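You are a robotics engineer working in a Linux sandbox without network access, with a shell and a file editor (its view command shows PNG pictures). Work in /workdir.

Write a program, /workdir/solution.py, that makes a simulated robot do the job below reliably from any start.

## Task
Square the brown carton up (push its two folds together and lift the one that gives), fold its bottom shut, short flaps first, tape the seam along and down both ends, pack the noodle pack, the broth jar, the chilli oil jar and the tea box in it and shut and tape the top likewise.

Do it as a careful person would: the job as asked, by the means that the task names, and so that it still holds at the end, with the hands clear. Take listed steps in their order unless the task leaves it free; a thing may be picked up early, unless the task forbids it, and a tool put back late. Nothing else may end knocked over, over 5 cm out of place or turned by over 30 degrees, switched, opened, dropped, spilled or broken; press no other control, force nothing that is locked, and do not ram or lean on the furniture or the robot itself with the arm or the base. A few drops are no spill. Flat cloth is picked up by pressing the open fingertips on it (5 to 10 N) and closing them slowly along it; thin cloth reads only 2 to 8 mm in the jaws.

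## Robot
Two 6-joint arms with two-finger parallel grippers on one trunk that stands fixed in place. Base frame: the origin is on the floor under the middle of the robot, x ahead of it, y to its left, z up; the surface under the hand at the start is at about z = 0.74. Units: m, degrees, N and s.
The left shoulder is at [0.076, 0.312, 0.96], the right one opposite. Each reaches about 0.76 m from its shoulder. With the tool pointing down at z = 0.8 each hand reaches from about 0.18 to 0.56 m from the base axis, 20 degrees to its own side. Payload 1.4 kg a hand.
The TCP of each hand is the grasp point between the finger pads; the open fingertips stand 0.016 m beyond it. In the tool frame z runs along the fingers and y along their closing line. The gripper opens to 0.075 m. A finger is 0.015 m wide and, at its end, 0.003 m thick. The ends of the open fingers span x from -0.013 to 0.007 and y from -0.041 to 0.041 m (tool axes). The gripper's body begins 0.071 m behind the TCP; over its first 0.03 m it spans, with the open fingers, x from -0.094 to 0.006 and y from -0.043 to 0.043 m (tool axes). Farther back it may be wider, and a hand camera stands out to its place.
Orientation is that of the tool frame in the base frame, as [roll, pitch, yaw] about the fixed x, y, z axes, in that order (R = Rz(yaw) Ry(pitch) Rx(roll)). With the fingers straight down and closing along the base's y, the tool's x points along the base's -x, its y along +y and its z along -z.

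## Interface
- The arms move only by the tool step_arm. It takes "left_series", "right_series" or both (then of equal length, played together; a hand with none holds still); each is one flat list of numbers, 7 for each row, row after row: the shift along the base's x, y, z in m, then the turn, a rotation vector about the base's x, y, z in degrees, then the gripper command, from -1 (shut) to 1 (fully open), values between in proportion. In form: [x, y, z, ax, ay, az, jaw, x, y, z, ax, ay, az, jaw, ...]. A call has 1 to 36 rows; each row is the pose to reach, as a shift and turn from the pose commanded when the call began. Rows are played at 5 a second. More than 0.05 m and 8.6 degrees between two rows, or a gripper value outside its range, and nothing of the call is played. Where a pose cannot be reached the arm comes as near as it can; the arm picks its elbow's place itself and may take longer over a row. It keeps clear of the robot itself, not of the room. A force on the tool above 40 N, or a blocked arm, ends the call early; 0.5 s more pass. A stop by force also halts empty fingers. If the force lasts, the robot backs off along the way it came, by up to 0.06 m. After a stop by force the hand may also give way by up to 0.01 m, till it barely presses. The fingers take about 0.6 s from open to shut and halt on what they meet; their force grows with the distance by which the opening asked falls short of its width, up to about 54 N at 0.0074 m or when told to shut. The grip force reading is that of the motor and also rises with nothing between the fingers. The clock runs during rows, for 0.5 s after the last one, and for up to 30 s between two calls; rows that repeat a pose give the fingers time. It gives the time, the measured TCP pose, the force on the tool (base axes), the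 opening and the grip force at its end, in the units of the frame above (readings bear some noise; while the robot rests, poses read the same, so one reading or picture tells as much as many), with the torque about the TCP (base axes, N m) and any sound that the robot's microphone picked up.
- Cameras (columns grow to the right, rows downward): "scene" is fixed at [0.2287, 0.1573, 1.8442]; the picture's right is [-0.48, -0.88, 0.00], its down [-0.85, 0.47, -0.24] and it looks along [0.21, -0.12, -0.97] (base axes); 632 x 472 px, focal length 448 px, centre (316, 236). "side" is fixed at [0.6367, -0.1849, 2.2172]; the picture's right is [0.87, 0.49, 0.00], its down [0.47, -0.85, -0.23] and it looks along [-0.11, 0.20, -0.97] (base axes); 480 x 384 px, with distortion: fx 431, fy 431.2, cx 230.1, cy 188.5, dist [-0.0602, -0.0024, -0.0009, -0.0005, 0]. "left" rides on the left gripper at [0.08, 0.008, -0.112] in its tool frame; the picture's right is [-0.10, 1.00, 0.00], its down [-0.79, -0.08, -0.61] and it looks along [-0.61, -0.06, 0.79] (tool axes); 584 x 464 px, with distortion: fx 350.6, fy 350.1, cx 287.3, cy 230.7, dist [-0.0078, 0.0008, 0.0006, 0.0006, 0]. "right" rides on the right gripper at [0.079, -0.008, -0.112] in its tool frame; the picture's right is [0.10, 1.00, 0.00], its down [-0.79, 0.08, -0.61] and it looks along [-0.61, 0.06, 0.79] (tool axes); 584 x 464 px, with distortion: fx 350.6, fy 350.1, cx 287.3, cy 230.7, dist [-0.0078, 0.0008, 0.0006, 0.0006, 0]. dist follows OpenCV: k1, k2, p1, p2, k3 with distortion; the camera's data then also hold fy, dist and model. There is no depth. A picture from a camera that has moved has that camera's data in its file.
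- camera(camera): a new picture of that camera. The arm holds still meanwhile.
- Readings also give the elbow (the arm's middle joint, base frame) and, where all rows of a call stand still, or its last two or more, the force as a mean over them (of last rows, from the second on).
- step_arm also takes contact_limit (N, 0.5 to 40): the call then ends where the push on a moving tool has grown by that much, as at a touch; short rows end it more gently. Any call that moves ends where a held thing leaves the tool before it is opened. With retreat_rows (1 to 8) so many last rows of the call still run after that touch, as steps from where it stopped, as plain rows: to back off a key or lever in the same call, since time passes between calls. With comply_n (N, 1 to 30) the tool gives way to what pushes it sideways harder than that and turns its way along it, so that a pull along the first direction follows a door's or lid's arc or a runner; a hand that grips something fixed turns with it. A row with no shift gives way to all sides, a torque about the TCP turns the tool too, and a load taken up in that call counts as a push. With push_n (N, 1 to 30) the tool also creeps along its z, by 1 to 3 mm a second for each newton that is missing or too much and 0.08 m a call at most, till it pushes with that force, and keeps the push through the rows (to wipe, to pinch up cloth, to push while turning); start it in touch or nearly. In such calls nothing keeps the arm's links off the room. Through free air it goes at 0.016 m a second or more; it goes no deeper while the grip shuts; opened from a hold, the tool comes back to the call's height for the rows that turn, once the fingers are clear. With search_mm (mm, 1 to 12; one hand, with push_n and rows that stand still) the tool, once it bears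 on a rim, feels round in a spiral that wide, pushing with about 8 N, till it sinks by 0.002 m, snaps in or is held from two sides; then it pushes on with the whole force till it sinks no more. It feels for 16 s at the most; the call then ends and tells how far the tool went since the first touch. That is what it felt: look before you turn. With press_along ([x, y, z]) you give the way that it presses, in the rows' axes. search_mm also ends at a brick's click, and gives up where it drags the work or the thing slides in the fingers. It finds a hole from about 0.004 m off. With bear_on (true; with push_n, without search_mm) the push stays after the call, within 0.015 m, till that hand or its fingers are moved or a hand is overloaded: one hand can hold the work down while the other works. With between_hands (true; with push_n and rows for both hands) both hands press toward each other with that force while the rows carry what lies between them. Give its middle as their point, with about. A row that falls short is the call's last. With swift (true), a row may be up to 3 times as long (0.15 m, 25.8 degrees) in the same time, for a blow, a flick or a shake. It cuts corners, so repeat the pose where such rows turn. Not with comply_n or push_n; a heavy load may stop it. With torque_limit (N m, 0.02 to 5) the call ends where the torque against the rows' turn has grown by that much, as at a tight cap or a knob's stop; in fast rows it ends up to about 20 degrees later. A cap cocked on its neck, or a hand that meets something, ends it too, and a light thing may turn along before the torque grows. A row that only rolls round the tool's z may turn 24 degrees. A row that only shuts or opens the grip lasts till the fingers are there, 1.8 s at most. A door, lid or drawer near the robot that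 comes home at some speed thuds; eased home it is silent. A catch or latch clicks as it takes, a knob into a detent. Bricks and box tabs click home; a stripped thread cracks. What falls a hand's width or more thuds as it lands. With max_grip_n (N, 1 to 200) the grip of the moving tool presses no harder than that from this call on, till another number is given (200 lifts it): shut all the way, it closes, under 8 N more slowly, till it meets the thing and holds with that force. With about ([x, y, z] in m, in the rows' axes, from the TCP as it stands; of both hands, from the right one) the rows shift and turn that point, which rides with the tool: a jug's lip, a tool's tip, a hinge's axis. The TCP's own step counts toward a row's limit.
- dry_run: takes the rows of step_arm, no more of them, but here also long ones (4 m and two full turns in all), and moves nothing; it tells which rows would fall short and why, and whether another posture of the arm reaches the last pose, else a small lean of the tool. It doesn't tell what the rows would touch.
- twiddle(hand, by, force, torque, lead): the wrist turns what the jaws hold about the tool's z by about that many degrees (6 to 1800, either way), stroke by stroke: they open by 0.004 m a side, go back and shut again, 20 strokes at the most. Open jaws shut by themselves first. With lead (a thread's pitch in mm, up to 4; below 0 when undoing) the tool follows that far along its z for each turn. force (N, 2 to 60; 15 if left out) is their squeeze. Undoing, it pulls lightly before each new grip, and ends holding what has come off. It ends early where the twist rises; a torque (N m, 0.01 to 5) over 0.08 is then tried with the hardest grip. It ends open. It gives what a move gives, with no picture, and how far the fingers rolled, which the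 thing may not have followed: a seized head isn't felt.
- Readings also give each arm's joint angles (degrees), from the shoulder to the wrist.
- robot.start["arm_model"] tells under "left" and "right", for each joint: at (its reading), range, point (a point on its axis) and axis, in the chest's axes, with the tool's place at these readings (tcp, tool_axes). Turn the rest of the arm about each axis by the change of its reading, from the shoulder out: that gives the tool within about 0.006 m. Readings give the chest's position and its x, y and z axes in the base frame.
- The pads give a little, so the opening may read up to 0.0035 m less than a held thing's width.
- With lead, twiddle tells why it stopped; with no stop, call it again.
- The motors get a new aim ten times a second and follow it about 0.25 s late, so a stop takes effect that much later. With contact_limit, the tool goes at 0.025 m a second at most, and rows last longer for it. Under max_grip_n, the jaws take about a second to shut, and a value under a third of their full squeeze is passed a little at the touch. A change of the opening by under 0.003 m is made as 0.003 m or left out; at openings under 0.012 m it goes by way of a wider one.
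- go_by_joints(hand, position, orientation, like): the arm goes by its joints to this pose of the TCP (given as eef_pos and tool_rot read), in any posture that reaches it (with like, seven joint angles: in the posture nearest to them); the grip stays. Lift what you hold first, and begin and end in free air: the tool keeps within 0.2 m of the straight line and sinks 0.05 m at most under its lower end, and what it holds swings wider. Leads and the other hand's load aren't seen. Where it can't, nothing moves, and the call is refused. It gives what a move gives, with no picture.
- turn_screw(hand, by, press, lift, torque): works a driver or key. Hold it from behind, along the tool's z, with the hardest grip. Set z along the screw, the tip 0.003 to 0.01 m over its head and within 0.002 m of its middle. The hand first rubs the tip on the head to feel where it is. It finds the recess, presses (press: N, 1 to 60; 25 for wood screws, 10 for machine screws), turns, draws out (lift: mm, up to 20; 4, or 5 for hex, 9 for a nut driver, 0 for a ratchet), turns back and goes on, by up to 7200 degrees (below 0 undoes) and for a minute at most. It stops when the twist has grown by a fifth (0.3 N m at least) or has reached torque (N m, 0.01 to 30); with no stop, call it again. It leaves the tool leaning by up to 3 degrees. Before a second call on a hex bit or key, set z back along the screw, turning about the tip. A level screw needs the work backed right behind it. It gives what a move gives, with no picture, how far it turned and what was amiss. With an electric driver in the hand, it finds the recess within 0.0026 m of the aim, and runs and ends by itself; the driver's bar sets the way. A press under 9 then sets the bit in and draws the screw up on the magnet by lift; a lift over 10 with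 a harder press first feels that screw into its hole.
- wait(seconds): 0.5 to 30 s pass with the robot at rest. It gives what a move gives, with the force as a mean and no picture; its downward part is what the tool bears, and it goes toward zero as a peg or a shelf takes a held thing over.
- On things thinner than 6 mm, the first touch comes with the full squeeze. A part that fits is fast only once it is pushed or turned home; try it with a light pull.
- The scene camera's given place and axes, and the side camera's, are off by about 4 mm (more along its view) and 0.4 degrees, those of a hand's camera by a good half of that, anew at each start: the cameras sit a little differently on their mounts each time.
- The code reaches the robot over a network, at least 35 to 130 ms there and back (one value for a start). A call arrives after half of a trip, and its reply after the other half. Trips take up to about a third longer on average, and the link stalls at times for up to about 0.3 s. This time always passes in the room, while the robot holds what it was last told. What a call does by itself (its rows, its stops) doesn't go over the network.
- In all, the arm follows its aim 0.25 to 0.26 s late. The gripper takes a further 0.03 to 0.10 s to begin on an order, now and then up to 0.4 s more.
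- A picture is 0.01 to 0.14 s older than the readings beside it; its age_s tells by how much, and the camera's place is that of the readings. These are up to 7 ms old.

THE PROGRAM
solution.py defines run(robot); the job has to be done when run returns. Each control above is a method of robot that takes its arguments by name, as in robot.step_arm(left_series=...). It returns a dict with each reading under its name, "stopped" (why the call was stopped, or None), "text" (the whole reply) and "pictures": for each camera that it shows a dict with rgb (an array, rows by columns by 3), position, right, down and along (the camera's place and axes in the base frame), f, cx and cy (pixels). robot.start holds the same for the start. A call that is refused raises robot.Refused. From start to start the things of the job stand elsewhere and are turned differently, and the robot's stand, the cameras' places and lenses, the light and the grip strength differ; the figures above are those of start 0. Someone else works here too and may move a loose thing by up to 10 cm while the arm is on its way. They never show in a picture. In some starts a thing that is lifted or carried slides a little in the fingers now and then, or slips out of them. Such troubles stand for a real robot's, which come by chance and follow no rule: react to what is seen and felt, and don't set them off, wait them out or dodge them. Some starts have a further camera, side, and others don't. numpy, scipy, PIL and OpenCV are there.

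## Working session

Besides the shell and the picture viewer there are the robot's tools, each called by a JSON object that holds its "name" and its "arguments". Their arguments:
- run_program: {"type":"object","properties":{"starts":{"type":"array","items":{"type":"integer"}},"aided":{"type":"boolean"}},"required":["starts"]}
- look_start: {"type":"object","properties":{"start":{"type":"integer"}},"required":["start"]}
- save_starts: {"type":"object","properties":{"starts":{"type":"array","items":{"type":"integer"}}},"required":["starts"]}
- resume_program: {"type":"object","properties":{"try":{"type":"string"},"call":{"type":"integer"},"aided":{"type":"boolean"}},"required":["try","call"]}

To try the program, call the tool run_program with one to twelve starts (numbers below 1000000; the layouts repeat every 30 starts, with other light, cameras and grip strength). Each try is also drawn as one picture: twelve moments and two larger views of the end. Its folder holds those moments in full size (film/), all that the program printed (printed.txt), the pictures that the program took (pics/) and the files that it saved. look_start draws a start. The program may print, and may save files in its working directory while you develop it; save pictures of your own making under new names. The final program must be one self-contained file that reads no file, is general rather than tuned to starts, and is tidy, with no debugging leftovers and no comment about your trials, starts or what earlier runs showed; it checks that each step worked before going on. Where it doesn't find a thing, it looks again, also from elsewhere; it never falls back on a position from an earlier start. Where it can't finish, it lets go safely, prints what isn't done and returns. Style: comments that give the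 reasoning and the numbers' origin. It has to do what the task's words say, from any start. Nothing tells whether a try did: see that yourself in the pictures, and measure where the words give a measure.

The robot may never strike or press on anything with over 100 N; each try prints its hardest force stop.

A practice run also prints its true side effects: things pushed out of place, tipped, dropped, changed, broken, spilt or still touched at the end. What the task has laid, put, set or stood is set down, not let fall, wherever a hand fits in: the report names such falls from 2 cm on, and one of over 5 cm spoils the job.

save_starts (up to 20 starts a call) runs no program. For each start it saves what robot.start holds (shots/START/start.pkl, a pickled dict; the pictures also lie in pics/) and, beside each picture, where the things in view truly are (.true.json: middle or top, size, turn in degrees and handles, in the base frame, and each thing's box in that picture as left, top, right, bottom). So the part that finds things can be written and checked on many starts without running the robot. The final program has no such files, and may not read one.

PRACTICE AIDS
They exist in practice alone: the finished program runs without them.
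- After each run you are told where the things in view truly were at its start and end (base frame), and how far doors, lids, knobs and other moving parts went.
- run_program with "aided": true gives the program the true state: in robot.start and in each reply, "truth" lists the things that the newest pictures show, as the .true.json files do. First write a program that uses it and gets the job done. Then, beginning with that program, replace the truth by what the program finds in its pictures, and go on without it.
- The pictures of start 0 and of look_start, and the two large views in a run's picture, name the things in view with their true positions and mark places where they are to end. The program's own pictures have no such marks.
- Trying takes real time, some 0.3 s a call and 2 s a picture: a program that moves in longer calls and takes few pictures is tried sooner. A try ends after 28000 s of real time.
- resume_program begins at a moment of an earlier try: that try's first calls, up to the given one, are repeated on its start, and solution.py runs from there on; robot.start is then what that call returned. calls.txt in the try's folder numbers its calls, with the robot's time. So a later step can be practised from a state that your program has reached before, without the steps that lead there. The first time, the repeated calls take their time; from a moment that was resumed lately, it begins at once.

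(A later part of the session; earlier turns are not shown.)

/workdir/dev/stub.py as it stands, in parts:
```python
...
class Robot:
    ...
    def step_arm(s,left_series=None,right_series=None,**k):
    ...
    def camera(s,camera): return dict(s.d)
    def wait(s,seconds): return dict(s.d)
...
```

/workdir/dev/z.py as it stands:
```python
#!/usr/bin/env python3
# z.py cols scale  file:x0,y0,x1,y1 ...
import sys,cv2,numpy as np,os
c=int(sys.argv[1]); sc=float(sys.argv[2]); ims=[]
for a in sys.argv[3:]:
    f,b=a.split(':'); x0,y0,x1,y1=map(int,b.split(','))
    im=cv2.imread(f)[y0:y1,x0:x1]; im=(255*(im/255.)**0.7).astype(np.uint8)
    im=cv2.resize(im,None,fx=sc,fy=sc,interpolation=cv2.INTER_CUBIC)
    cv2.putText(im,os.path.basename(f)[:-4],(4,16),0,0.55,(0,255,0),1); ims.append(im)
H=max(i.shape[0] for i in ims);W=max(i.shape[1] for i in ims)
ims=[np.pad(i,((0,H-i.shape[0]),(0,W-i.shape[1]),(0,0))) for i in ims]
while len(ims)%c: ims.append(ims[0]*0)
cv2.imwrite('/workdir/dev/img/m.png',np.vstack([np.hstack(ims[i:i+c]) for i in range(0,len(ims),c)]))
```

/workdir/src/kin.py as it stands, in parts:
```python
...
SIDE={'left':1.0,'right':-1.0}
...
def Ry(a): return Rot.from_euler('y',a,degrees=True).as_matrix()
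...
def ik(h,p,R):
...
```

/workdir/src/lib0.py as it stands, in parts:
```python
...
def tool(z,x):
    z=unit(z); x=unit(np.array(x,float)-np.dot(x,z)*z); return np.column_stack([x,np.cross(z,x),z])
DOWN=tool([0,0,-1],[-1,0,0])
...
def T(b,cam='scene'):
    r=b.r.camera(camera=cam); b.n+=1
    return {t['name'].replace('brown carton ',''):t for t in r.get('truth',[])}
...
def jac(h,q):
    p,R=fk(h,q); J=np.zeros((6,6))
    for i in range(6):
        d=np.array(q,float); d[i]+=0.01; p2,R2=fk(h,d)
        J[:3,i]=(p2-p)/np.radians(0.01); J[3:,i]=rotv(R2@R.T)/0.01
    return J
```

```bash
cd /workdir; ls runs/008_start0; cat > dev/idk.py <<'E'
exec(open('src/kin.py').read());exec(open('src/lib0.py').read())
import sys
np.set_printoptions(precision=2,suppress=True,linewidth=220)
L=pickle.load(open(sys.argv[1],'rb'))
D=[];Tq=[]
for tag,cmd,r in L:
    for h in SIDE:
        q=np.delete(r[h+'_joint angles'],2); qc=ik(h,*cmd[h])
        qm=ik(h,np.array(r[h+'_eef_pos']),Rot.from_euler('xyz',r[h+'_tool_rot'],degrees=True).as_matrix())
        w=np.r_[r.get(h+'_mean force',r[h+'_contact_force']),r[h+'_ft_torque']]
        tau=-jac(h,q).T@w
        if h=='right': print(tag,qc-qm,tau,w[:3],(r['stopped'] or '')[:90])
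        D.append(np.radians(qc-qm));Tq.append(tau)
D=np.array(D);Tq=np.array(Tq)
print((D*Tq).sum(0)/(D*D).sum(0),[np.corrcoef(D[:,i],Tq[:,i])[0,1].round(2) for i in range(6)])
E
python3 dev/idk.py runs/008_start0/log.pkl
```

```text
calls.txt
film
film.png
log.pkl
pics
printed.txt
solution.py
free [ 0.51 -0.57  0.79 -1.52  0.46  0.66] [ 0.12  0.46  1.99  1.19 -0.05  0.19] [ 5.66 -1.08  1.42] 
free [-0.23 -0.43  0.6  -0.75 -0.24  0.21] [-0.67  0.61  2.1   1.23  0.32  0.01] [5.42 1.38 1.81] 
free [ 0.22  1.21 -1.23  0.62 -0.5   0.42] [ 0.01 -0.95 -2.34 -1.57 -0.18 -0.05] [-6.58 -1.05 -2.26] 
free [ 0.04  1.49 -1.7   0.83  0.51  0.64] [ 0.07 -0.91 -2.5  -1.8   0.05 -0.08] [-7.74 -1.66 -2.29] 
free [ 0.19 -1.42 -0.2  -1.11 -0.51  0.83] [ 0.13 -0.62  0.23  0.57 -0.22  0.08] [ 2.87 -0.2  -1.42] 
free [ 0.38  0.41 -1.08  0.54  0.72  0.5 ] [-0.17 -0.99 -1.85 -1.19  0.    0.09] [-4.82 -0.17 -2.64] 
free [ 0.54 -1.23  1.67 -0.09  0.61  0.8 ] [-0.19  0.37  1.89  1.51 -0.06  0.03] [6.1  1.02 1.9 ] 
free [ 0.52  0.11 -0.1   0.23  0.7   0.73] [ 0.42 -0.88 -1.79 -0.92  0.03  0.05] [-3.86 -1.85 -3.78] 
free [ 0.28  0.75 -0.23 -1.07 -0.64 -0.26] [-0.4  -0.71 -2.16 -1.57 -0.13 -0.11] [-5.79  3.05 -2.31] 
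free [ 0.42  1.06 -0.52  0.14  0.57 -0.2 ] [-0.28 -0.78 -2.38 -1.69 -0.09 -0.07] [-6.91  3.02 -3.04] 
free [ 0.18 -1.09  0.93 -0.9   0.6   0.32] [ 0.31  0.6   2.05  1.4  -0.02 -0.08] [ 5.57 -1.15  2.65] 
free [-0.21  0.4  -0.72  1.17 -0.56  0.42] [-0.42 -0.64 -1.82 -1.16  0.02  0.15] [-4.51  1.29 -2.88] 
free [-0.58 -1.07  0.85 -0.58 -1.07 -0.88] [ 0.26  0.4   1.59  0.96 -0.09 -0.02] [ 3.62 -1.8   2.22] 
free [ 0.29  0.35 -0.97 -0.8   0.48 -0.11] [ 0.18 -0.69 -1.89 -1.21 -0.08 -0.08] [-4.27  0.69 -2.22] 
free [-0.05  0.8  -0.93  0.9   0.78  0.69] [ 0.21 -0.87 -2.37 -1.59  0.05  0.29] [-6.1  -2.77 -2.08] 
free [-0.35  1.25 -0.68  0.66  0.3   0.68] [-0.03 -0.21 -1.28 -1.09  0.06  0.22] [-4.05 -1.35 -0.04] 
free [-0.49  0.73  0.93 -0.9  -0.48 -0.66] [-0.3   0.89  0.78  0.11  0.04 -0.06] [0.27 0.99 2.59] 
free [ 0.29 -0.22  1.11 -0.99  0.64  0.31] [ 0.11  0.79  1.22  0.56 -0.09  0.09] [2.55 0.03 2.08] 
free [ 0.35 -0.7  -0.09  0.18  0.8   0.43] [ 0.48 -0.94 -1.31 -0.6  -0.04  0.1 ] [-2.16 -1.95 -3.12] 
free [ 0.17 -1.62  0.99 -1.11  0.65  0.21] [-0.22  0.54  2.2   1.7   0.03 -0.16] [7.04 2.24 2.44] 
free [-0.15 -1.12  0.36 -0.36 -0.68 -0.33] [ 0.14  0.35  1.82  1.25  0.05 -0.03] [5.39 2.39 0.72] 
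free [-0.26  0.62 -0.75 -0.45 -1.03 -0.54] [-0.6  -0.35 -1.54 -1.14  0.12 -0.18] [-4.84  0.06 -0.1 ] 
free [-0.52  0.76 -0.48  0.62  0.55  0.34] [-0.8  -0.65 -2.08 -1.46  0.16  0.01] [-6.44  0.42 -2.83] 
free [-0.46  0.38  0.66 -0.62 -0.82 -0.73] [ 0.01  0.79  0.92  0.24  0.13 -0.16] [1.25 0.48 2.72] 
over [-0.62  1.51  0.16 -1.78  0.66  0.46] [-0.32  0.39  0.38  0.04  0.22 -0.03] [0.1 1.1 1.8] 
press [-0.48  1.57  0.48 -1.95  0.41  0.02] [-0.14  0.64  0.47  0.04  0.1   0.04] [0.   0.26 2.94] 
press [-0.42  2.84  0.99 -4.33  0.43  0.08] [-0.22  3.31  0.91 -0.53  0.13 -0.02] [-4.23  0.75 17.86] 
press [0. 0. 0. 0. 0. 0.] [-0.03  1.5   0.52 -0.18  0.05 -0.02] [-1.6  0.1  7.9] stopped in row 3 (left hand): the force on the tool passed its limit at 50 N (the readings
press [0. 0. 0. 0. 0. 0.] [ 0.26  1.29  1.59  0.55 -0.13 -0.01] [ 2.4 -0.8  3.9] stopped in row 3 (right hand): the force on the tool passed its limit at 56 N (the reading
press [0. 0. 0. 0. 0. 0.] [ 0.08  1.44  1.37  0.34 -0.05  0.02] [ 1.4 -0.3  5.3] stopped in row 3 (left hand): the force on the tool passed its limit at 52 N (the readings
press [0. 0. 0. 0. 0. 0.] [-0.21  8.48  3.51 -0.34  0.22  0.  ] [-7.48  0.46 40.9 ] stopped in row 4 (left hand): the force on the tool passed its limit at 48 N (the readings
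press [0. 0. 0. 0. 0. 0.] [0.02 9.15 4.3  0.29 0.1  0.01] [-7.26 -0.32 43.42] stopped in row 4 (right hand): the force on the tool passed its limit at 49 N (the reading
press [0. 0. 0. 0. 0. 0.] [-0.08  1.37  1.65  0.58  0.06 -0.04] [2.3 0.4 4.3] stopped in row 3 (left hand): the force on the tool passed its limit at 56 N (the readings
press [0. 0. 0. 0. 0. 0.] [-0.2   0.73  0.22 -0.14  0.11 -0.09] [-0.9  1.   4.1] stopped in row 3 (right hand): the force on the tool passed its limit at 54 N (the reading
press [0. 0. 0. 0. 0. 0.] [ 0.59  1.4   0.74  0.05 -0.3   0.15] [-0.8 -2.5  6.4] stopped in row 4 (left hand): the force on the tool passed its limit at 48 N (the readings
press [ 0.14 -1.13 -1.64  2.18 -1.05  0.41] [ 0.31 -0.69 -0.54  0.01 -0.19  0.13] [ 0.33 -1.53 -3.38] 
[ 17.76   7.12  86.04 -13.73   4.06   6.56] [np.float64(0.22), np.float64(0.03), np.float64(0.65), np.float64(-0.24), np.float64(0.27), np.float64(0.49)]
```

```bash
cd /workdir; cat > dev/idk.py <<'E'
exec(open('src/kin.py').read());exec(open('src/lib0.py').read())
import sys
np.set_printoptions(precision=2,suppress=True,linewidth=220)
L=pickle.load(open(sys.argv[1],'rb'))
for h in SIDE:
    A=[];y=[];D=[]
    for tag,cmd,r in L:
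        if r['stopped']: continue
        qc=ik(h,*cmd[h])
        qm=ik(h,np.array(r[h+'_eef_pos']),Rot.from_euler('xyz',r[h+'_tool_rot'],degrees=True).as_matrix())
        dq=np.radians(qc-qm); J=jac(h,qm)[:3]
        A.append(-np.linalg.pinv(J.T)*dq); y.append(r.get(h+'_mean force',r[h+'_contact_force']))
        if tag=='free': D.append(np.degrees(dq))
    A=np.vstack(A);y=np.concatenate(y); k=np.linalg.lstsq(A,y,rcond=None)[0]
    print(h,k,np.std(y),np.std(y-A@k)); D=np.array(D); print(' max',D.max(0),'min',D.min(0),'medabs',np.median(abs(D),0))
K=np.array([80,80,80,10,10,10.])
for p,R in (([.33,-.3,.755],Ry(-20)@DOWN),([.53,-.15,.768],Ry(-20)@DOWN),([.42,-.22,.752],tool([.2,.6,-.77],[-1,0,0]))):
    J=jac('right',ik('right',np.array(p),R))[:3]; C=J@np.diag(1/K)@J.T; print(C*1000,np.linalg.inv(C)/1000,sep='\n')
E
python3 dev/idk.py runs/008_start0/log.pkl
```

```text
left [ 25.22  42.71 130.01  20.32   2.7  -20.86] 3.9300447652127275 2.6704649852707796
 max [0.5  1.4  0.95 1.16 1.03 0.85] min [-0.7  -1.39 -2.16 -1.32 -1.06 -1.03] medabs [0.31 0.89 0.59 0.53 0.76 0.53]
right [ 21.45  40.89 167.44  26.1   11.16 137.94] 3.7404746597553773 2.047433709882263
 max [0.54 1.49 1.67 1.17 0.8  0.83] min [-0.58 -1.62 -1.7  -1.52 -1.07 -0.88] medabs [0.29 0.76 0.77 0.7  0.6  0.47]
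[[ 8.94  0.    2.6 ]
 [ 0.    3.87 -0.  ]
 [ 2.6  -0.    1.31]]
[[ 0.26 -0.   -0.52]
 [-0.    0.26  0.  ]
 [-0.52  0.    1.8 ]]
[[7.61 0.65 3.11]
 [0.65 6.25 0.94]
 [3.11 0.94 3.83]]
[[ 0.2   0.   -0.16]
 [ 0.    0.17 -0.04]
 [-0.16 -0.04  0.4 ]]
[[ 6.97 -0.99  1.49]
 [-0.99  3.47  1.32]
 [ 1.49  1.32  2.82]]
[[ 0.19  0.11 -0.15]
 [ 0.11  0.42 -0.26]
 [-0.15 -0.26  0.56]]
```

```bash
cd /workdir; cat > dev/idf.py <<'E'
exec(open('src/kin.py').read());exec(open('src/lib0.py').read())
import sys
np.set_printoptions(precision=2,suppress=True,linewidth=220)
L=pickle.load(open(sys.argv[1],'rb'))
for h in SIDE:
    prev=None;rows=[]
    for tag,cmd,r in L:
        if tag!='free': continue
        qc=ik(h,*cmd[h])
        qm=ik(h,np.array(r[h+'_eef_pos']),Rot.from_euler('xyz',r[h+'_tool_rot'],degrees=True).as_matrix())
        if prev is not None: rows.append((qm-prev,qc-qm,qm))
        prev=qm
    for j in range(6):
        v=sorted((round(m[j],1),round(d[j],2)) for m,d,q in rows)
        print(h[0],j+1,' '.join(f'{a}:{b}' for a,b in v))
E
python3 dev/idf.py runs/008_start0/log.pkl
```

```text
l 1 -36.9:-0.32 -36.4:0.02 -25.8:-0.07 -17.4:-0.13 -9.8:-0.7 -7.5:-0.35 -2.2:0.17 -1.7:-0.31 -1.0:-0.19 -0.5:-0.69 -0.4:-0.2 -0.3:-0.31 -0.2:-0.49 -0.2:-0.07 -0.2:0.12 0.8:0.49 0.9:0.4 2.8:0.37 17.7:0.26 18.4:0.12 23.5:0.43 27.1:0.3 37.1:0.5
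l 2 -26.7:-0.81 -25.9:-0.88 -22.3:-0.79 -13.2:-0.76 -6.2:-1.16 -4.8:-0.41 -2.6:-1.13 -2.0:-1.39 -1.3:-0.85 -0.7:-0.46 -0.3:-0.99 -0.1:-1.29 -0.1:-0.45 -0.1:0.14 0.1:-0.01 1.7:1.02 2.6:1.16 4.0:0.83 5.3:0.95 6.1:0.91 28.4:1.09 29.1:0.93 50.1:1.4
l 3 -52.5:-1.5 -51.0:-0.84 -42.7:-0.1 -39.5:-0.84 -10.8:-0.29 -7.3:-1.39 -6.2:-0.49 -4.3:-0.67 -1.3:-1.07 -0.7:-2.16 -0.4:-0.5 0.0:-0.24 0.6:0.46 0.9:0.42 2.2:0.95 3.9:0.54 4.4:-0.38 4.7:0.87 14.7:-0.49 19.8:0.6 25.0:0.71 45.3:0.76 47.5:0.45
l 4 -31.5:-0.75 -31.3:-0.99 -24.7:-0.43 -14.5:0.23 -5.5:-0.86 -3.2:-0.41 -2.8:-0.73 -1.4:0.2 -0.6:-0.33 -0.5:-0.22 -0.1:1.16 0.0:-0.43 0.0:0.66 1.4:-0.34 1.4:0.55 3.2:0.04 5.3:0.01 6.0:0.05 7.5:0.9 11.7:0.83 23.9:0.63 50.6:0.52 60.1:0.95
l 5 -80.4:-0.96 -69.0:-1.06 -47.9:-0.92 -34.1:-0.72 -16.9:-0.55 -0.4:-0.68 -0.1:-0.64 -0.0:-0.75 -0.0:-0.05 0.1:0.21 0.3:0.75 0.3:0.85 0.3:1.03 0.8:0.92 1.1:0.71 2.3:0.95 3.3:0.58 3.6:0.89 27.8:0.77 37.6:0.54 47.1:0.51 59.1:0.93 66.0:1.02
l 6 -60.9:-0.59 -59.7:-0.38 -40.3:-0.75 -29.2:-0.44 -25.9:-1.03 -15.8:-0.51 -10.7:-0.42 -4.1:-0.71 -3.2:-0.49 -2.9:-0.31 -2.5:-0.18 -1.1:-0.28 -0.0:-0.36 0.3:0.71 0.4:0.61 0.4:0.67 0.6:0.81 1.6:0.85 2.2:0.28 24.2:0.39 69.9:0.75 80.8:0.71 81.5:0.43
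r 1 -38.7:0.28 -19.1:-0.58 -13.3:0.19 -10.6:-0.52 -7.5:-0.49 -2.4:-0.46 -2.3:-0.26 -1.5:-0.15 -1.3:-0.21 -0.5:-0.23 -0.1:-0.35 0.0:0.52 0.1:0.42 1.1:0.29 1.5:0.17 1.8:0.29 2.1:0.35 2.2:0.38 3.7:0.04 6.8:0.22 14.5:0.54 19.6:0.18 45.9:-0.05
r 2 -18.2:-1.07 -16.4:-1.09 -14.9:-1.23 -5.8:-1.12 -2.3:-1.62 -2.3:-0.43 -1.8:-1.42 -0.0:-0.22 -0.0:0.11 -0.0:0.38 0.0:0.4 0.1:-0.7 0.1:0.41 0.3:1.25 1.0:0.73 1.2:0.76 2.0:1.06 2.6:0.62 2.8:0.35 4.3:1.49 7.7:0.75 30.5:0.8 32.7:1.21
r 3 -44.0:-1.23 -28.2:-0.93 -22.7:-0.48 -20.8:-0.09 -7.7:-1.7 -4.3:-0.52 -3.0:-0.23 -2.8:-0.72 -2.1:-1.08 -0.8:-0.1 -0.3:-0.2 0.1:-0.97 0.1:-0.75 0.1:-0.68 1.0:1.11 1.9:0.6 1.9:0.66 3.1:0.93 5.2:0.99 11.7:1.67 17.8:0.93 24.9:0.36 25.4:0.85
r 4 -20.6:-0.9 -13.3:-0.36 -11.9:-0.9 -11.7:-1.11 -10.5:-0.58 -4.0:-0.8 -3.1:-1.07 -2.4:-1.11 -2.2:-0.99 -1.1:-0.45 -0.3:-0.62 0.0:-0.75 -0.0:0.54 -0.0:0.66 0.8:1.17 1.1:0.62 1.3:0.23 3.5:0.14 3.9:0.83 15.8:-0.09 19.8:0.9 31.1:0.18 49.2:0.62
r 5 -42.8:-0.68 -39.4:-0.64 -15.3:-1.07 -15.2:-0.5 -11.0:-0.51 -9.0:-0.48 -3.0:-1.03 -2.1:-0.82 -1.5:-0.24 -1.0:-0.56 0.1:0.3 0.1:0.7 0.3:0.55 0.8:0.57 0.9:0.48 0.9:0.64 2.1:0.65 2.7:0.72 3.5:0.51 7.4:0.8 18.9:0.6 31.7:0.61 37.7:0.78
r 6 -74.1:-0.33 -54.2:-0.66 -46.7:-0.88 -22.5:-0.26 -2.1:-0.73 -1.7:-0.54 -0.9:-0.2 -0.2:0.21 0.1:-0.11 0.1:0.42 0.2:0.68 1.5:0.64 1.6:0.31 2.5:0.42 2.7:0.21 4.1:0.73 4.2:0.5 7.8:0.8 14.7:0.34 20.0:0.83 37.2:0.32 47.1:0.43 73.8:0.69
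```

```bash
cd /workdir
cat > src/a_geom.py <<'E'
import numpy as np
import cv2
from scipy.spatial.transform import Rotation
from scipy.optimize import least_squares

# ---------------------------------------------------------------- geometry

X, Y, Z = np.eye(3)
SIDE = {'left': 1.0, 'right': -1.0}


def vec(*a):
    return np.array(a, float)


def norm(v):
    return float(np.linalg.norm(v))


def unit(v):
    return np.asarray(v, float) / norm(v)


def turn(v):
    """Rotation matrix of a rotation vector in degrees."""
    return cv2.Rodrigues(np.radians(np.asarray(v, float)))[0]


def turn_of(R):
    """Rotation vector, in degrees, of a rotation matrix."""
    return Rotation.from_matrix(R).as_rotvec(degrees=True)


def Rx(a):
    c, s = np.cos(np.radians(a)), np.sin(np.radians(a))
    return np.array([[1, 0, 0], [0, c, -s], [0, s, c]])


def Ry(a):
    c, s = np.cos(np.radians(a)), np.sin(np.radians(a))
    return np.array([[c, 0, s], [0, 1, 0], [-s, 0, c]])


def Rz(a):
    c, s = np.cos(np.radians(a)), np.sin(np.radians(a))
    return np.array([[c, -s, 0], [s, c, 0], [0, 0, 1]])


def sind(a):
    return np.sin(np.radians(a))


def cosd(a):
    return np.cos(np.radians(a))


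def heading(v):
    return float(np.degrees(np.arctan2(v[1], v[0])))


def wrap(a, period=360):
    return (a + period / 2) % period - period / 2


def tool(fingers, camera):
    """Tool axes with the fingers along one vector and the camera's side toward another."""
    z = unit(fingers)
    x = unit(np.asarray(camera, float) - np.dot(camera, z) * z)
    return np.column_stack([x, np.cross(z, x), z])


DOWN = tool(-Z, -X)

# ---------------------------------------------------------------- the arm

# Link lengths and ranges as robot.start['arm_model'] gives them, without its fixed third joint.
RANGE = vec([-148, 173], [-88, 118], [2, 175], [-88, 88], [2, 178], [-118, 118])
UPPER, FORE, FORE_RISE, WRIST = 0.264, 0.245, 0.06, 0.074
HAND = vec(0.044, 0, 0.1663)        # the TCP from the wrist's centre, tool axes
TIP = vec(0, 0, 0.016)              # the fingertips from the TCP
TCP = vec(0, 0, 0)
# The joints act as springs (N m/rad: reported force over the lag behind the command) and
# stick by dry friction (degrees of lag with which a joint comes to rest in free air).
SPRING = vec(80, 80, 80, 10, 10, 10)
STICK = vec(0.3, 1.0, 0.75, 0.65, 0.7, 0.55)


def mount(side):
    return vec(0.06, 0.3 * SIDE[side], 0.96)


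def links(side, q):
    """A point on each joint's axis, the axes, and the TCP's place and axes."""
    s = SIDE[side]
    R = Rz(-s * q[0])
    across = R[:, 1]
    shoulder = mount(side) + 0.02 * R[:, 0]
    R = R @ Ry(q[1])
    elbow = shoulder + UPPER * R[:, 2]
    R = R @ Ry(q[2] - 90)
    wrist = elbow + R @ (FORE, 0, FORE_RISE)
    R = R @ Ry(q[3])
    centre, yaw_axis = wrist + WRIST * R[:, 0], s * R[:, 2]
    R = R @ Rz(s * (q[4] - 90)) @ Rx(-s * q[5]) @ Ry(90)
    points = np.array([mount(side), shoulder, elbow, wrist, centre, centre])
    axes = np.array([-s * Z, across, across, across, yaw_axis, -s * R[:, 2]])
    return points, axes, centre + R @ HAND, R


def fk(side, q):
    return links(side, q)[2:]


def ik(side, p, R):
    """Joint angles for a TCP pose (elbow up), or None beyond the arm's length."""
    s = SIDE[side]
    centre = p - R @ HAND - mount(side)
    swing = heading(centre)
    M = Rz(-swing) @ R @ Ry(-90)
    pitch = np.degrees(np.arctan2(-M[2, 0], M[0, 0]))
    yaw = np.degrees(np.arcsin(np.clip(M[1, 0], -1, 1)))
    roll = np.degrees(np.arctan2(-M[1, 2], M[1, 1]))
    r = np.hypot(centre[0], centre[1]) - 0.02 - WRIST * cosd(pitch)
    z = centre[2] + WRIST * sind(pitch)
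    fore = np.hypot(FORE, FORE_RISE)
    c = (r * r + z * z - UPPER ** 2 - fore ** 2) / (2 * UPPER * fore)
    if abs(c) > 1:
        return None
    bend = np.arccos(c)
    q2 = np.degrees(np.arctan2(r, z) - np.arctan2(fore * np.sin(bend), UPPER + fore * c))
    q3 = np.degrees(bend + np.arctan2(FORE_RISE, FORE))
    return vec(-s * swing, q2, q3, wrap(pitch - q2 - q3 + 90), 90 + s * yaw, -s * roll)


def slack(side, p, R):
    """Degrees that a TCP pose keeps from the joints' ends and from the stretched elbow."""
    q = ik(side, p, R)
    if q is None:
        return -90.0
    return float(min((q - RANGE[:, 0]).min(), (RANGE[:, 1] - q).min(), q[2] - 22))


def jacobian(side, q, point):
    """How a point of the tool moves with each joint (m/rad)."""
    points, axes, p, R = links(side, q)
    return np.cross(axes, p + R @ point - points).T

E
cat > src/b_motion.py <<'E'

# ---------------------------------------------------------------- moving


class Stuck(Exception):
    """A step cannot be done."""


class Hand:
    """One arm: where it is meant to be, and what is commanded to get it there.

    The command leads the wanted joint angles by the friction's lag and by the bend that the
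    wanted push needs, so a path is given as places and forces of a point of the tool.
    """

    def __init__(self, rig, side):
        self.rig, self.side = rig, side
        self.jaw = min(1.0, self.width / 0.0375 - 1)
        self.point = TIP
        self.adopt()

    def adopt(self):
        """Take the measured pose as the commanded one, as the robot does after a stop."""
        self.cmd = self.tcp
        self.q = ik(self.side, *self.cmd)
        self.lead, self.push = np.zeros(6), np.zeros(3)

    @property
    def tcp(self):
        r = self.rig.reading
        R = Rotation.from_euler('xyz', r[self.side + '_tool_rot'], degrees=True).as_matrix()
        return np.array(r[self.side + '_eef_pos'], float), R

    @property
    def at(self):
        """Measured place of the working point."""
        p, R = self.tcp
        return p + R @ self.point

    @property
    def aim(self):
        """Wanted place of the working point."""
        p, R = fk(self.side, self.q)
        return p + R @ self.point

    @property
    def R(self):
        return fk(self.side, self.q)[1]

    @property
    def width(self):
        return self.rig.reading[self.side + '_width']

    @property
    def force(self):
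        """What the working point pushes with, from the joints' bend."""
        q = ik(self.side, *self.tcp)
        torque = SPRING * np.radians(ik(self.side, *self.cmd) - q - self.lead)
        return np.linalg.lstsq(jacobian(self.side, q, self.point).T, torque, rcond=None)[0]

    def joints(self, p, R):
        tcp = p - R @ self.point
        if slack(self.side, tcp, R) < -1:
            raise Stuck(f'the {self.side} arm does not reach {np.round(p, 3)}')
        return ik(self.side, tcp, R)

    def path(self, *stops):
        """A function of time giving (joints, push, jaw) along the stops, and its duration."""
        legs, p, R, push, jaw = [], self.aim, self.R, self.push, self.jaw
        for s in stops:
            p1 = p if s.p is None else np.asarray(s.p, float)
            R1 = R if s.R is None else s.R
            push1 = push if s.push is None else np.asarray(s.push, float)
            jaw = jaw if s.jaw is None else s.jaw
            rv = turn_of(R1 @ R.T)
            swing = (self.joints(p, R), self.joints(p1, R1)) if s.by_joints else None
            time = s.time or max(0.2, norm(p1 - p) / s.speed, norm(rv) / s.spin,
                                 norm(push1 - push) / 15)
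            legs.append((time, p, p1, R, rv, push, push1, jaw, swing))
            p, R, push = p1, R1, push1

        def sample(t):
            for leg in legs:
                if t <= leg[0] + 1e-6 or leg is legs[-1]:
                    break
                t -= leg[0]
            time, p0, p1, R0, rv, f0, f1, jaw, swing = leg
            k = min(1.0, t / time)
            if swing:
                q = swing[0] + k * (swing[1] - swing[0])
            else:
                q = self.joints(p0 + k * (p1 - p0), turn(k * rv) @ R0)
            return q, f0 + k * (f1 - f0), jaw
        return sample, sum(leg[0] for leg in legs)

    def command(self, q, push, lead):
        bend = np.degrees(jacobian(self.side, q, self.point).T @ push / SPRING)
        q = np.clip(q + bend + lead, RANGE[:, 0] + 0.7, RANGE[:, 1] - 0.7)
        return fk(self.side, q)

    def rows(self, samples):
        """States (joints, push, jaw, lead, commanded pose) for the samples of a path."""
        out, last, lead = [], self.q, self.lead
        for q, push, jaw in samples:
            lead = np.clip(lead + 4 * (q - last), -np.maximum(STICK, -lead), np.maximum(STICK, lead))
            out.append((q, push, jaw, lead, self.command(q, push, lead)))
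            last = q
        return out

    def go(self, *stops, **how):
        return self.rig.go({self: stops}, **how)


class To:
    """A stop on a path; what is left out stays as it was."""

    def __init__(self, p=None, R=None, push=None, jaw=None, speed=0.15, spin=35, time=None,
                 by_joints=False):
        self.p, self.R, self.push, self.jaw = p, R, push, jaw
        self.speed, self.spin, self.time, self.by_joints = speed, spin, time, by_joints


def opening(width):
    """The jaw command for an opening in m."""
    return float(np.clip(width / 0.0375 - 1, -1, 1))


class Rig:
    """The robot with its two hands."""

    def __init__(self, robot):
        self.robot, self.reading = robot, robot.start
        self.left, self.right = Hand(self, 'left'), Hand(self, 'right')

    def go(self, paths, rest=0.2, **options):
        """Play the hands' paths together; False if the robot stopped them."""
        plans = {h: h.path(*stops) for h, stops in paths.items()}
        duration = max(t for _, t in plans.values())
        count = int(np.ceil(duration * 5 - 1e-6))
        for _ in range(8):
            times = duration * np.arange(1, count + 1) / count
            rows = {h: h.rows([f(t) for t in times]) for h, (f, _) in plans.items()}
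            excess = max(self.longest_step(h, r) for h, r in rows.items())
            if excess <= 1:
                break
            count = int(np.ceil(count * min(excess * 1.05, 2)))
        else:
            raise Stuck('a path is too abrupt for the arm')
        still = int(round(rest * 5))
        return self.play({h: r + r[-1:] * still for h, r in rows.items()}, **options)

    @staticmethod
    def longest_step(hand, rows):
        """The longest step between rows, as a share of what the robot takes (0.05 m, 8.6 degrees)."""
        poses = [hand.cmd] + [r[4] for r in rows]
        return max(max(norm(b[0] - a[0]) / 0.048, norm(turn_of(b[1] @ a[1].T)) / 8.2)
                   for a, b in zip(poses, poses[1:]))

    def play(self, rows, **options):
        total = len(next(iter(rows.values())))
        first = 0
        while first < total:
            # A call's turns count from its start, so it must not turn by half a circle or more.
            last = min(first + 36, total)
            while any(norm(turn_of(r[i][4][1] @ h.cmd[1].T)) > 150
                      for h, r in rows.items() for i in range(first, last)):
                last -= 1
            series = {}
            for h, r in rows.items():
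                p0, R0 = h.cmd
                series[h.side + '_series'] = [
                    float(x) for _, _, jaw, _, (p, R) in r[first:last]
                    for x in (*(p - p0), *turn_of(R @ R0.T), jaw)]
                h.q, h.push, h.jaw, h.lead, h.cmd = r[last - 1]
            self.reading = self.robot.step_arm(**series, **options)
            if self.reading['stopped']:
                for h in rows:
                    h.adopt()
                return False
            first = last
        return True

    def settle(self, *hands, within=0.002, tries=3):
        """In free air: nudge each joint that friction left short until the point is in place."""
        for _ in range(tries):
            rows = {}
            for h in hands:
                if norm(h.at - h.aim) > within:
                    miss = h.q - ik(h.side, *h.tcp)
                    same_way = miss * h.lead > 0
                    lead = np.where(same_way, h.lead + miss, np.sign(miss) * STICK * 0.9)
                    lead = np.clip(np.where(abs(miss) > 0.12, lead, h.lead), -3, 3)
                    rows[h] = [(h.q, h.push, h.jaw, lead, h.command(h.q, h.push, lead))] * 2
            if not rows or not self.play(rows):
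                return

    def picture(self, camera):
        self.reading = self.robot.camera(camera=camera)
        return self.reading['pictures'][camera]

E
cat > src/dev.py <<'E'

# ---- development only
import pickle, sys, os
np.set_printoptions(precision=4, suppress=True, linewidth=200)
class Spy:
    """Logs every call; counts calls so that checkpoints can be resumed."""
    def __init__(s, robot, n0=0):
        s._r = robot; s.start = robot.start; s.Refused = robot.Refused; s.n = n0; s.log = []
    def __getattr__(s, name):
        f = getattr(s._r, name)
        def call(**k):
            r = f(**k); s.n += 1
            if r['stopped']: print(f'  ({s.n}) STOP', r['stopped'][:150])
            for line in r['text'].split('\n'):
                if any(w in line for w in ('sound', 'heard', 'microphone')): print(f'  ({s.n})', line[:150])
            e = {a: b for a, b in r.items() if a not in ('pictures',)}
            if name == 'camera':
                p = r['pictures'][k['camera']]
                cv2.imwrite(f"c{s.n:04d}_{k['camera']}.jpg", p['rgb'][:, :, ::-1], [1, 97])
                e['cam'] = {a: b for a, b in p.items() if a != 'rgb'}
            s.log.append((s.n, name, k, e))
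            return r
        return call
    def dump(s):
        pickle.dump(s.log, open('log.pkl', 'wb'))
def hand_state(rig):
    return {h.side: {k: v for k, v in h.__dict__.items() if k != 'rig'} for h in (rig.left, rig.right)}
def checkpoint(rig, name, extra=None):
    pickle.dump((rig.robot.n, hand_state(rig), extra), open(f'ck_{name}.pkl', 'wb'))
    print(f'== checkpoint {name} call {rig.robot.n} t={rig.reading["clock"]:.0f}')
def begin(robot):
    ck = pickle.loads(bytes.fromhex(RESUME)) if 'RESUME' in globals() else None
    rig = Rig(Spy(robot, ck[0] if ck else 0))
    if ck:
        for h in (rig.left, rig.right): h.__dict__.update(ck[1][h.side])
    return rig, (ck[2] if ck else None)
def truth(rig, cam='scene'):
    if cam: rig.picture(cam)
    return {t['name'].replace('brown carton ', ''): t for t in rig.reading.get('truth', [])}
def angles(t):
    return ' '.join(f"{''.join(w[0] for w in k.split())}={v['now']:.0f}" for k, v in sorted(t.items()) if 'now' in v) + ' | ' + \
        ' '.join(f"{k[:6]}:{v.get('centre', v.get('top'))},{v.get('yaw')},{v.get('tilt')}" for k, v in t.items() if k in ('inside', 'brown carton'))
def show(rig, tag, *hands):
    o = f'({rig.robot.n}) {tag}'
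    for h in hands or (rig.left, rig.right):
        o += f" |{h.side[0]} {np.round(h.at, 3)} e{np.round((h.at - h.aim) * 1000).astype(int)} F{np.round(h.force, 1)}"
        if h.width > 0.001 and h.jaw < opening(h.width) - 0.03: o += f' w{h.width}'
    print(o)
def run(robot):
    rig, extra = begin(robot)
    try: main(rig, extra)
    except Exception as e:
        import traceback; print(''.join(traceback.format_exception(e)[-4:])[-700:])
    finally: rig.robot.dump()
E
cat > mk <<'E'
#!/usr/bin/env python3
# mk experiment.py [run_prefix checkpoint]  -> solution.py (library + dev helpers + experiment)
import sys,glob,pickle
parts=sorted(glob.glob('/workdir/src/[a-z]_*.py'))+['/workdir/src/dev.py']+['/workdir/src/'+f for f in sys.argv[1].split(',')]
s=''.join(open(f).read() for f in parts)
if len(sys.argv)>2:
    d=glob.glob(f'/workdir/runs/{sys.argv[2]}*')[0]; b=open(f'{d}/ck_{sys.argv[3]}.pkl','rb').read()
    s+=f'\nRESUME="{b.hex()}"\n'; print('resume',d.split('/')[-1],pickle.loads(b)[0])
compile(s,'solution.py','exec'); open('/workdir/solution.py','w').write(s)
E
chmod +x mk
cat > src/x1.py <<'E'
def main(rig, extra):
    L,R=rig.left,rig.right
    c=vec(0.494,0.032,0); u=Rz(-79)@X; mid=c+0.07*u
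    T=Ry(-20)@DOWN
    rig.go({L:[To(mid-.12*u+.79*Z,T,jaw=-1)],R:[To(mid+.12*u+.79*Z,T,jaw=-1)]}); show(rig,'over')
    rig.go({L:[To(mid-.12*u+.752*Z,push=-7*Z,speed=.06)],R:[To(mid+.12*u+.752*Z,push=-7*Z,speed=.06)]}); show(rig,'press')
    mid=vec(.42,0,.752); u=-Y
    rig.go({L:[To(mid-.12*u,push=-7*Z-3*X,speed=.05)],R:[To(mid+.12*u,push=-7*Z-3*X,speed=.05)]}); show(rig,'drag')
    rig.go({h:[To(h.at,push=0*Z),To(h.at+.05*Z)] for h in (L,R)}); show(rig,'up')
    t=truth(rig); print(angles(t))
    i=t['inside']; u=Rz(i['yaw'])@X; v=np.cross(Z,u); c=np.array(i['top'])*[1,1,0]+0.039*v
    RL=tool(0.6*u+0.2*v-0.77*Z,-v); RR=tool(-0.6*u+0.2*v-0.77*Z,-v)
    f1=c-0.11*u; f2=c+0.25*u
    rig.go({L:[To(f1-.02*u+.78*Z,RL)],R:[To(f2+.02*u+.78*Z,RR)]}); rig.settle(L,R); show(rig,'out')
    rig.go({L:[To(f1-.02*u+.74*Z,push=-3*Z,speed=.05)],R:[To(f2+.02*u+.74*Z,push=-3*Z,speed=.05)]}); show(rig,'down')
    zl,zr=L.at[2],R.at[2]
    rig.go({L:[To(f1+zl*Z,push=-2*Z+6*u,speed=.03)],R:[To(f2+zr*Z,push=-1*Z-6*u,speed=.03)]}); show(rig,'push')
    checkpoint(rig,'push',(c,u,v,zl,zr))
    for a in (15,30,50,70,90):
        R.go(To(c+(0.11+0.14*cosd(a))*u+(zr+.13*sind(a))*Z,push=-(6-a/30)*u+1*Z,speed=.05)); show(rig,f'a{a}')
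        print(angles(truth(rig)))
    checkpoint(rig,'up',(c,u,v,zl,zr))
    rig.picture('right'); rig.picture('left')
    rig.go({h:[To(h.at,push=0*Z),To(h.at+.01*Z+s*.07*u,speed=.03)] for h,s in ((L,-1),(R,1))}); show(rig,'rel')
    print(angles(truth(rig))); rig.robot.wait(seconds=10); print(angles(truth(rig)))
E
./mk x1.py; python3 dev/stub.py | tail -12
```

```text
(3) drag |l [0.375 0.137 0.732] e[-45  17 -20] F[ 2.1 -2.1 -5. ] |r [ 0.374 -0.135  0.732] e[-46 -15 -20] F[ 2.9  0.6 -5. ]
(4) up |l [0.38  0.135 0.791] e[ 5 -3  9] F[ 0.9  0.5 -4.6] |r [ 0.379 -0.132  0.791] e[5 3 9] F[ 0.9 -0.5 -4.6]
 | 
Traceback (most recent call last):
  File "/workdir/solution.py", line 398, in run
    try: main(rig, extra)
         ~~~~^^^^^^^^^^^^
  File "/workdir/solution.py", line 412, in main
    i=t['inside']; u=Rz(i['yaw'])@X; v=np.cross(Z,u); c=np.array(i['top'])*[1,1,0]+0.039*v
      ~^^^^^^^^^^
KeyError: 'inside'
```

{"name": "run_program", "arguments": {"starts": [0], "aided": true}}

```text
start 0: the program ran to its end; ended at 27 s after 19 calls; force stops 0; side effects: kit carton is still touched; kit carton left is still touched; kit carton right is still touched; picture: runs/009_start0/film.png
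truly, at the start (base frame, m): brown carton middle [0.494, 0.032, 0.742], turned -79.0 degrees; noodle pack middle [0.526, 0.315, 0.761], turned 98.0 degrees; brown carton inside top [0.455, 0.024, 0.813], turned -79.0 degrees; broth jar middle [0.611, -0.252, 0.773], turned -84.0 degrees; chilli oil jar middle [0.682, -0.185, 0.769], turned -12.0 degrees; tea box middle [0.739, 0.296, 0.77], turned -172.0 degrees; red tape gun middle [0.588, -0.437, 0.769], turned -8.0 degrees; brown carton right bottom flap middle [0.453, -0.16, 0.744], turned to -0.0 degrees (shut 90.0, open 0.0); brown carton back bottom flap middle [0.441, -0.121, 0.751], turned to 0.0 degrees (shut 90.0, open 0.0)
truly, at the end (base frame, m): brown carton middle [0.466, 0.09, 0.796], turned -67.0 degrees; noodle pack middle [0.526, 0.315, 0.761], turned 98.0 degrees; brown carton inside top [0.414, 0.106, 0.858], turned -67.0 degrees; broth jar middle [0.611, -0.252, 0.773], turned -84.0 degrees; chilli oil jar middle [0.682, -0.185, 0.769], turned -12.0 degrees; tea box middle [0.739, 0.296, 0.77], turned -172.0 degrees; brown carton left wall middle [0.451, 0.125, 0.782], turned to 2.0 degrees (shut 90.0, open 0.0); brown carton right wall middle [0.527, -0.053, 0.886], turned to 2.0 degrees (shut 90.0, open 0.0); brown carton left bottom flap middle [0.38, 0.094, 0.78], turned to 0.0 degrees (shut 90.0, open 0.0); brown carton right bottom flap middle [0.456, -0.084, 0.884], turned to -0.0 degrees (shut 90.0, open 0.0); brown carton left top flap middle [0.521, 0.156, 0.783], turned to 0.0 degrees (shut 90.0, open 0.0); brown carton back wall middle [0.512, -0.018, 0.872], turned to 178.0 degrees (shut 90.0, open 0.0); brown carton right top flap middle [0.598, -0.022, 0.887], turned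 to -0.0 degrees (shut 90.0, open 0.0); brown carton front bottom flap middle [0.391, 0.058, 0.794], turned to 0.1 degrees (shut 90.0, open 0.0); brown carton back bottom flap middle [0.437, -0.051, 0.87], turned to 0.0 degrees (shut 90.0, open 0.0); brown carton front top flap middle [0.54, 0.123, 0.797], turned to 0.0 degrees (shut 90.0, open 0.0)
truly, parts that move: brown carton right bottom flap turns from 90 (shut) to 0 (open) degrees: -0 at the start, -0 to -0 on the way, -0 at the end; brown carton back bottom flap turns from 90 (shut) to 0 (open) degrees: 0 at the start, 0 to 0 on the way, 0 at the end; brown carton left wall turns from 90 (shut) to 0 (open) degrees: 2 at the start, 2 to 2 on the way, 2 at the end; brown carton back wall turns from 90 (shut) to 0 (open) degrees: 178 at the start, 178 to 178 on the way, 178 at the end; brown carton left bottom flap turns from 90 (shut) to 0 (open) degrees: 0 at the start, 0 to 0 on the way, 0 at the end; brown carton left top flap turns from 90 (shut) to 0 (open) degrees: 0 at the start, 0 to 0 on the way, 0 at the end; brown carton front bottom flap turns from 90 (shut) to 0 (open) degrees: 0 at the start, 0 to 0.1 on the way, 0.1 at the end; brown carton back top flap turns from 90 (shut) to 0 (open) degrees: 0 at the start, 0 to 0 on the way, 0 at the end
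3] e[-15  -5   1] F[ 1.1  0.3 -9. ]
(3) drag |l [0.409 0.12  0.752] e[-11   0   0] F[ -0.2  -0.4 -10. ] |r [ 0.425 -0.13   0.755] e[  5 -10   3] F[ -1.6   2.9 -10.1]
(4) up |l [0.412 0.118 0.805] e[ 3 -1  3] F[-0.9  0.6 -0.3] |r [ 0.426 -0.129  0.807] e[2 1 2] F[ 0.6  0.5 -1.4]
bbf=0 btf=0 bw=178 fbf=0 ftf=0 lbf=0 ltf=-0 lw=2 rbf=-0 | brown :[0.429, 0.058, 0.742],-85.0,0 inside:[0.39, 0.055, 0.813],-85.0,None
(7) out |l [0.419 0.187 0.781] e[ 1 -1  1] F[-0.  -0.1 -0.2] |r [ 0.451 -0.212  0.779] e[-1 -1 -1] F[0.5 1.  0. ]
(8) down |l [0.407 0.186 0.744] e[-11  -2   4] F[ 3.9 -3.2 -7.9] |r [ 0.445 -0.212  0.738] e[-7 -1 -2] F[ 0.6  1.  -2.4]
(9) push |l [0.41  0.16  0.746] e[-9 -8  2] F[ 3.3 -4.3 -4.6] |r [ 0.446 -0.193  0.74 ] e[-4 -2  2] F[ 0.6  8.4 -2.2]
== checkpoint push call 9 t=17
(10) a15 |l [0.41  0.16  0.747] e[-9 -8  3] F[ 3.2 -4.4 -4.7] |r [ 0.451 -0.191  0.768] e[ 1 -5 -3] F[0.6 7.5 1.1]
bbf=0 btf=0 bw=178 fbf=0 ftf=0 lbf=0 ltf=-0 lw=2 rbf=-0 | brown :[0.431, 0.054, 0.75],-84.0,4 inside:[0.39, 0.055, 0.822],-84.0,None
(12) a30 |l [0.41  0.16  0.746] e[-9 -8  2] F[ 3.4 -4.6 -4.8] |r [ 0.46  -0.184  0.805] e[ 11 -12   2] F[-0.5  9.1 -0.8]
bbf=0 btf=0 bw=178 fbf=0 ftf=0 lbf=0 ltf=0 lw=2 rbf=-0 | brown :[0.433, 0.056, 0.761],-82.0,10 inside:[0.392, 0.063, 0.832],-82.0,None
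(14) a50 |l [0.411 0.162 0.747] e[-9 -6  3] F[ 3.3 -5.4 -4.9] |r [ 0.476 -0.169  0.843] e[ 30 -28   5] F[-3.5 12.2 -1.7]
bbf=0 btf=0 bw=178 fbf=0 ftf=0 lbf=0 ltf=0 lw=2 rbf=-0 | brown :[0.44, 0.062, 0.773],-80.0,16 inside:[0.397, 0.074, 0.841],-80.0,None
(16) a70 |l [0.411 0.168 0.746] e[-9  0  2] F[ 4.1 -8.5 -6.7] |r [ 0.497 -0.143  0.877] e[ 55 -45  17] F[-5.  15.8 -5.1]
bbf=0 btf=0 bw=178 fbf=0 ftf=0 lbf=0 ltf=0 lw=2 rbf=-0 | brown :[0.446, 0.074, 0.783],-75.0,22 inside:[0.4, 0.09, 0.849],-75.0,None
(18) a90 |l [0.41  0.17  0.746] e[-9  2  2] F[ 4.2 -9.6 -7.1] |r [ 0.541 -0.103  0.918] e[103 -52  50] F[-10.1  16.   -7.8]
bbf=0 btf=0 bw=178 fbf=0 ftf=0 lbf=0 ltf=0 lw=2 rbf=-0 | brown :[0.466, 0.09, 0.796],-67.0,29 inside:[0.414, 0.106, 0.858],-67.0,None
  File "solution.py", line 398, in run
    try: main(rig, extra)
         ~~~~^^^^^^^^^^^^
  File "solution.py", line 423, in main
    checkpoint(rig,'up',(c,u,v,zl,zr))
    ~~~~~~~~~~^^^^^^^^^^^^^^^^^^^^^^^^
  File "solution.py", line 377, in checkpoint
    print(f'== checkpoint {name} call {rig.robot.n} t={rig.reading["clock"]:.0f}')
                                                       ~~~~~~~~~~~^^^^^^^^^
KeyError: 'clock'
```

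```bash
cd /workdir; sed -i 's/ t={rig.reading\["clock"\]:.0f}//' src/dev.py; P=runs/007_start0/pics; dev/z.py 2 5 $P/011_right.png:270,20,400,160 $P/013_left.png:210,20,340,160; python3 - <<'E'
import pickle
L=pickle.load(open('runs/009_start0/log.pkl','rb'))
for n,name,k,e in L[8:13]:
    print(n,name,list(e)[:4],[(t['name'][13:],t.get('centre'),t.get('pivot')) for t in e['truth'] if 'wall' in t['name']])
E
```

```text
9 step_arm ['stopped', 'text', 'clock', 'left_eef_pos'] [('left wall', [0.425, 0.093, 0.748], [0.432, 0.023, 0.749]), ('back wall', [0.443, -0.086, 0.751], [0.454, -0.196, 0.748])]
10 step_arm ['stopped', 'text', 'clock', 'left_eef_pos'] [('left wall', [0.426, 0.094, 0.754], [0.434, 0.025, 0.76]), ('back wall', [0.446, -0.084, 0.77], [0.458, -0.193, 0.776])]
11 camera ['stopped', 'text', 'taken', 'truth'] [('left wall', [0.426, 0.094, 0.754], [0.434, 0.025, 0.76]), ('back wall', [0.446, -0.084, 0.77], [0.458, -0.193, 0.776])]
12 step_arm ['stopped', 'text', 'clock', 'left_eef_pos'] [('left wall', [0.428, 0.096, 0.761], [0.437, 0.028, 0.774]), ('back wall', [0.452, -0.079, 0.795], [0.466, -0.187, 0.812])]
13 camera ['stopped', 'text', 'taken', 'truth'] [('left wall', [0.428, 0.096, 0.761], [0.437, 0.028, 0.774]), ('back wall', [0.452, -0.079, 0.795], [0.466, -0.187, 0.812])]
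```

View /workdir/dev/img/m.png

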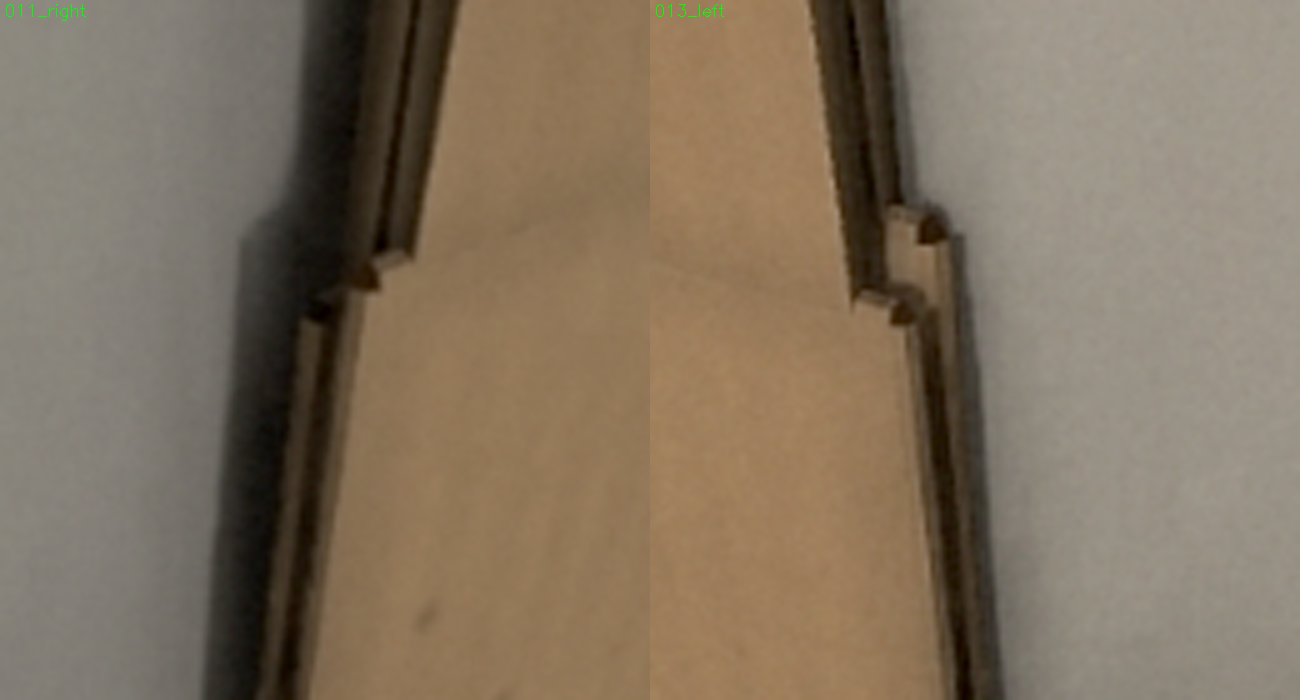

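```bash
cd /workdir; cat > src/x2.py <<'E'
def wall(rig):
    t=truth(rig,None)
    for k,v in t.items():
        if 'wall' in k: return 180-v['now'] if 'back' in k else v['now']
def frame(rig):
    i=truth(rig,None)['inside']; u=Rz(i['yaw'])@X; v=np.cross(Z,u); return np.array(i['top'])*[1,1,0]+0.039*v,u,v
def main(rig, extra):
    L,R=rig.left,rig.right
    truth(rig)
    for name,tilt,cam,dl,dr,lift in (('side37',37,0,0,.004,.01),('side37',37,0,0,0,-.01),('flat15',15,1,0,0,.01),('side10',10,0,0,0,.01),('side55',55,0,0,.003,.01)):
        rig.go({h:[To(h.at,push=0*Z),To(h.at+s*.015*Y),To((h.at+s*.015*Y)*[1,1,0]+.78*Z)] for h,s in ((L,1),(R,-1))})
        c,u,v=frame(rig); f1=c-0.11*u; f2=c+0.25*u
        RL=tool(sind(tilt)*u+0.2*v-cosd(tilt)*Z,u if cam else -v); RR=tool(-sind(tilt)*u+0.2*v-cosd(tilt)*Z,-u if cam else -v)
        if cam: RL=tool(RL[:,2],-u); RR=tool(RR[:,2],u)
        rig.go({L:[To(f1-.02*u+.77*Z,RL)],R:[To(f2+.02*u+.77*Z,RR)]}); rig.settle(L,R)
        rig.go({L:[To(f1-.02*u+.738*Z,push=-2*Z,speed=.04)],R:[To(f2+.02*u+.738*Z,push=-2*Z,speed=.04)]}); show(rig,'down')
        zl,zr=L.at[2]+dl,R.at[2]+dr
        o=[]
        for F in (5,12,18,24):
            rig.go({L:[To(f1+zl*Z+(max(0,-lift)*Z if F>5 else 0),push=F*u-(1 if lift>0 else 0)*Z,speed=.03)],R:[To(f2+zr*Z+(max(0,lift)*Z if F>5 else 0),push=-F*u,speed=.03)]},rest=.6); o.append(wall(rig))
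            if o[-1]>5: break
        show(rig,f'{name} {o}')
        if o[-1]>5: break
    checkpoint(rig,'give',(c,u,v,zl,zr))
E
./mk x2.py 009 push
```

```text
resume 009_start0 9
```

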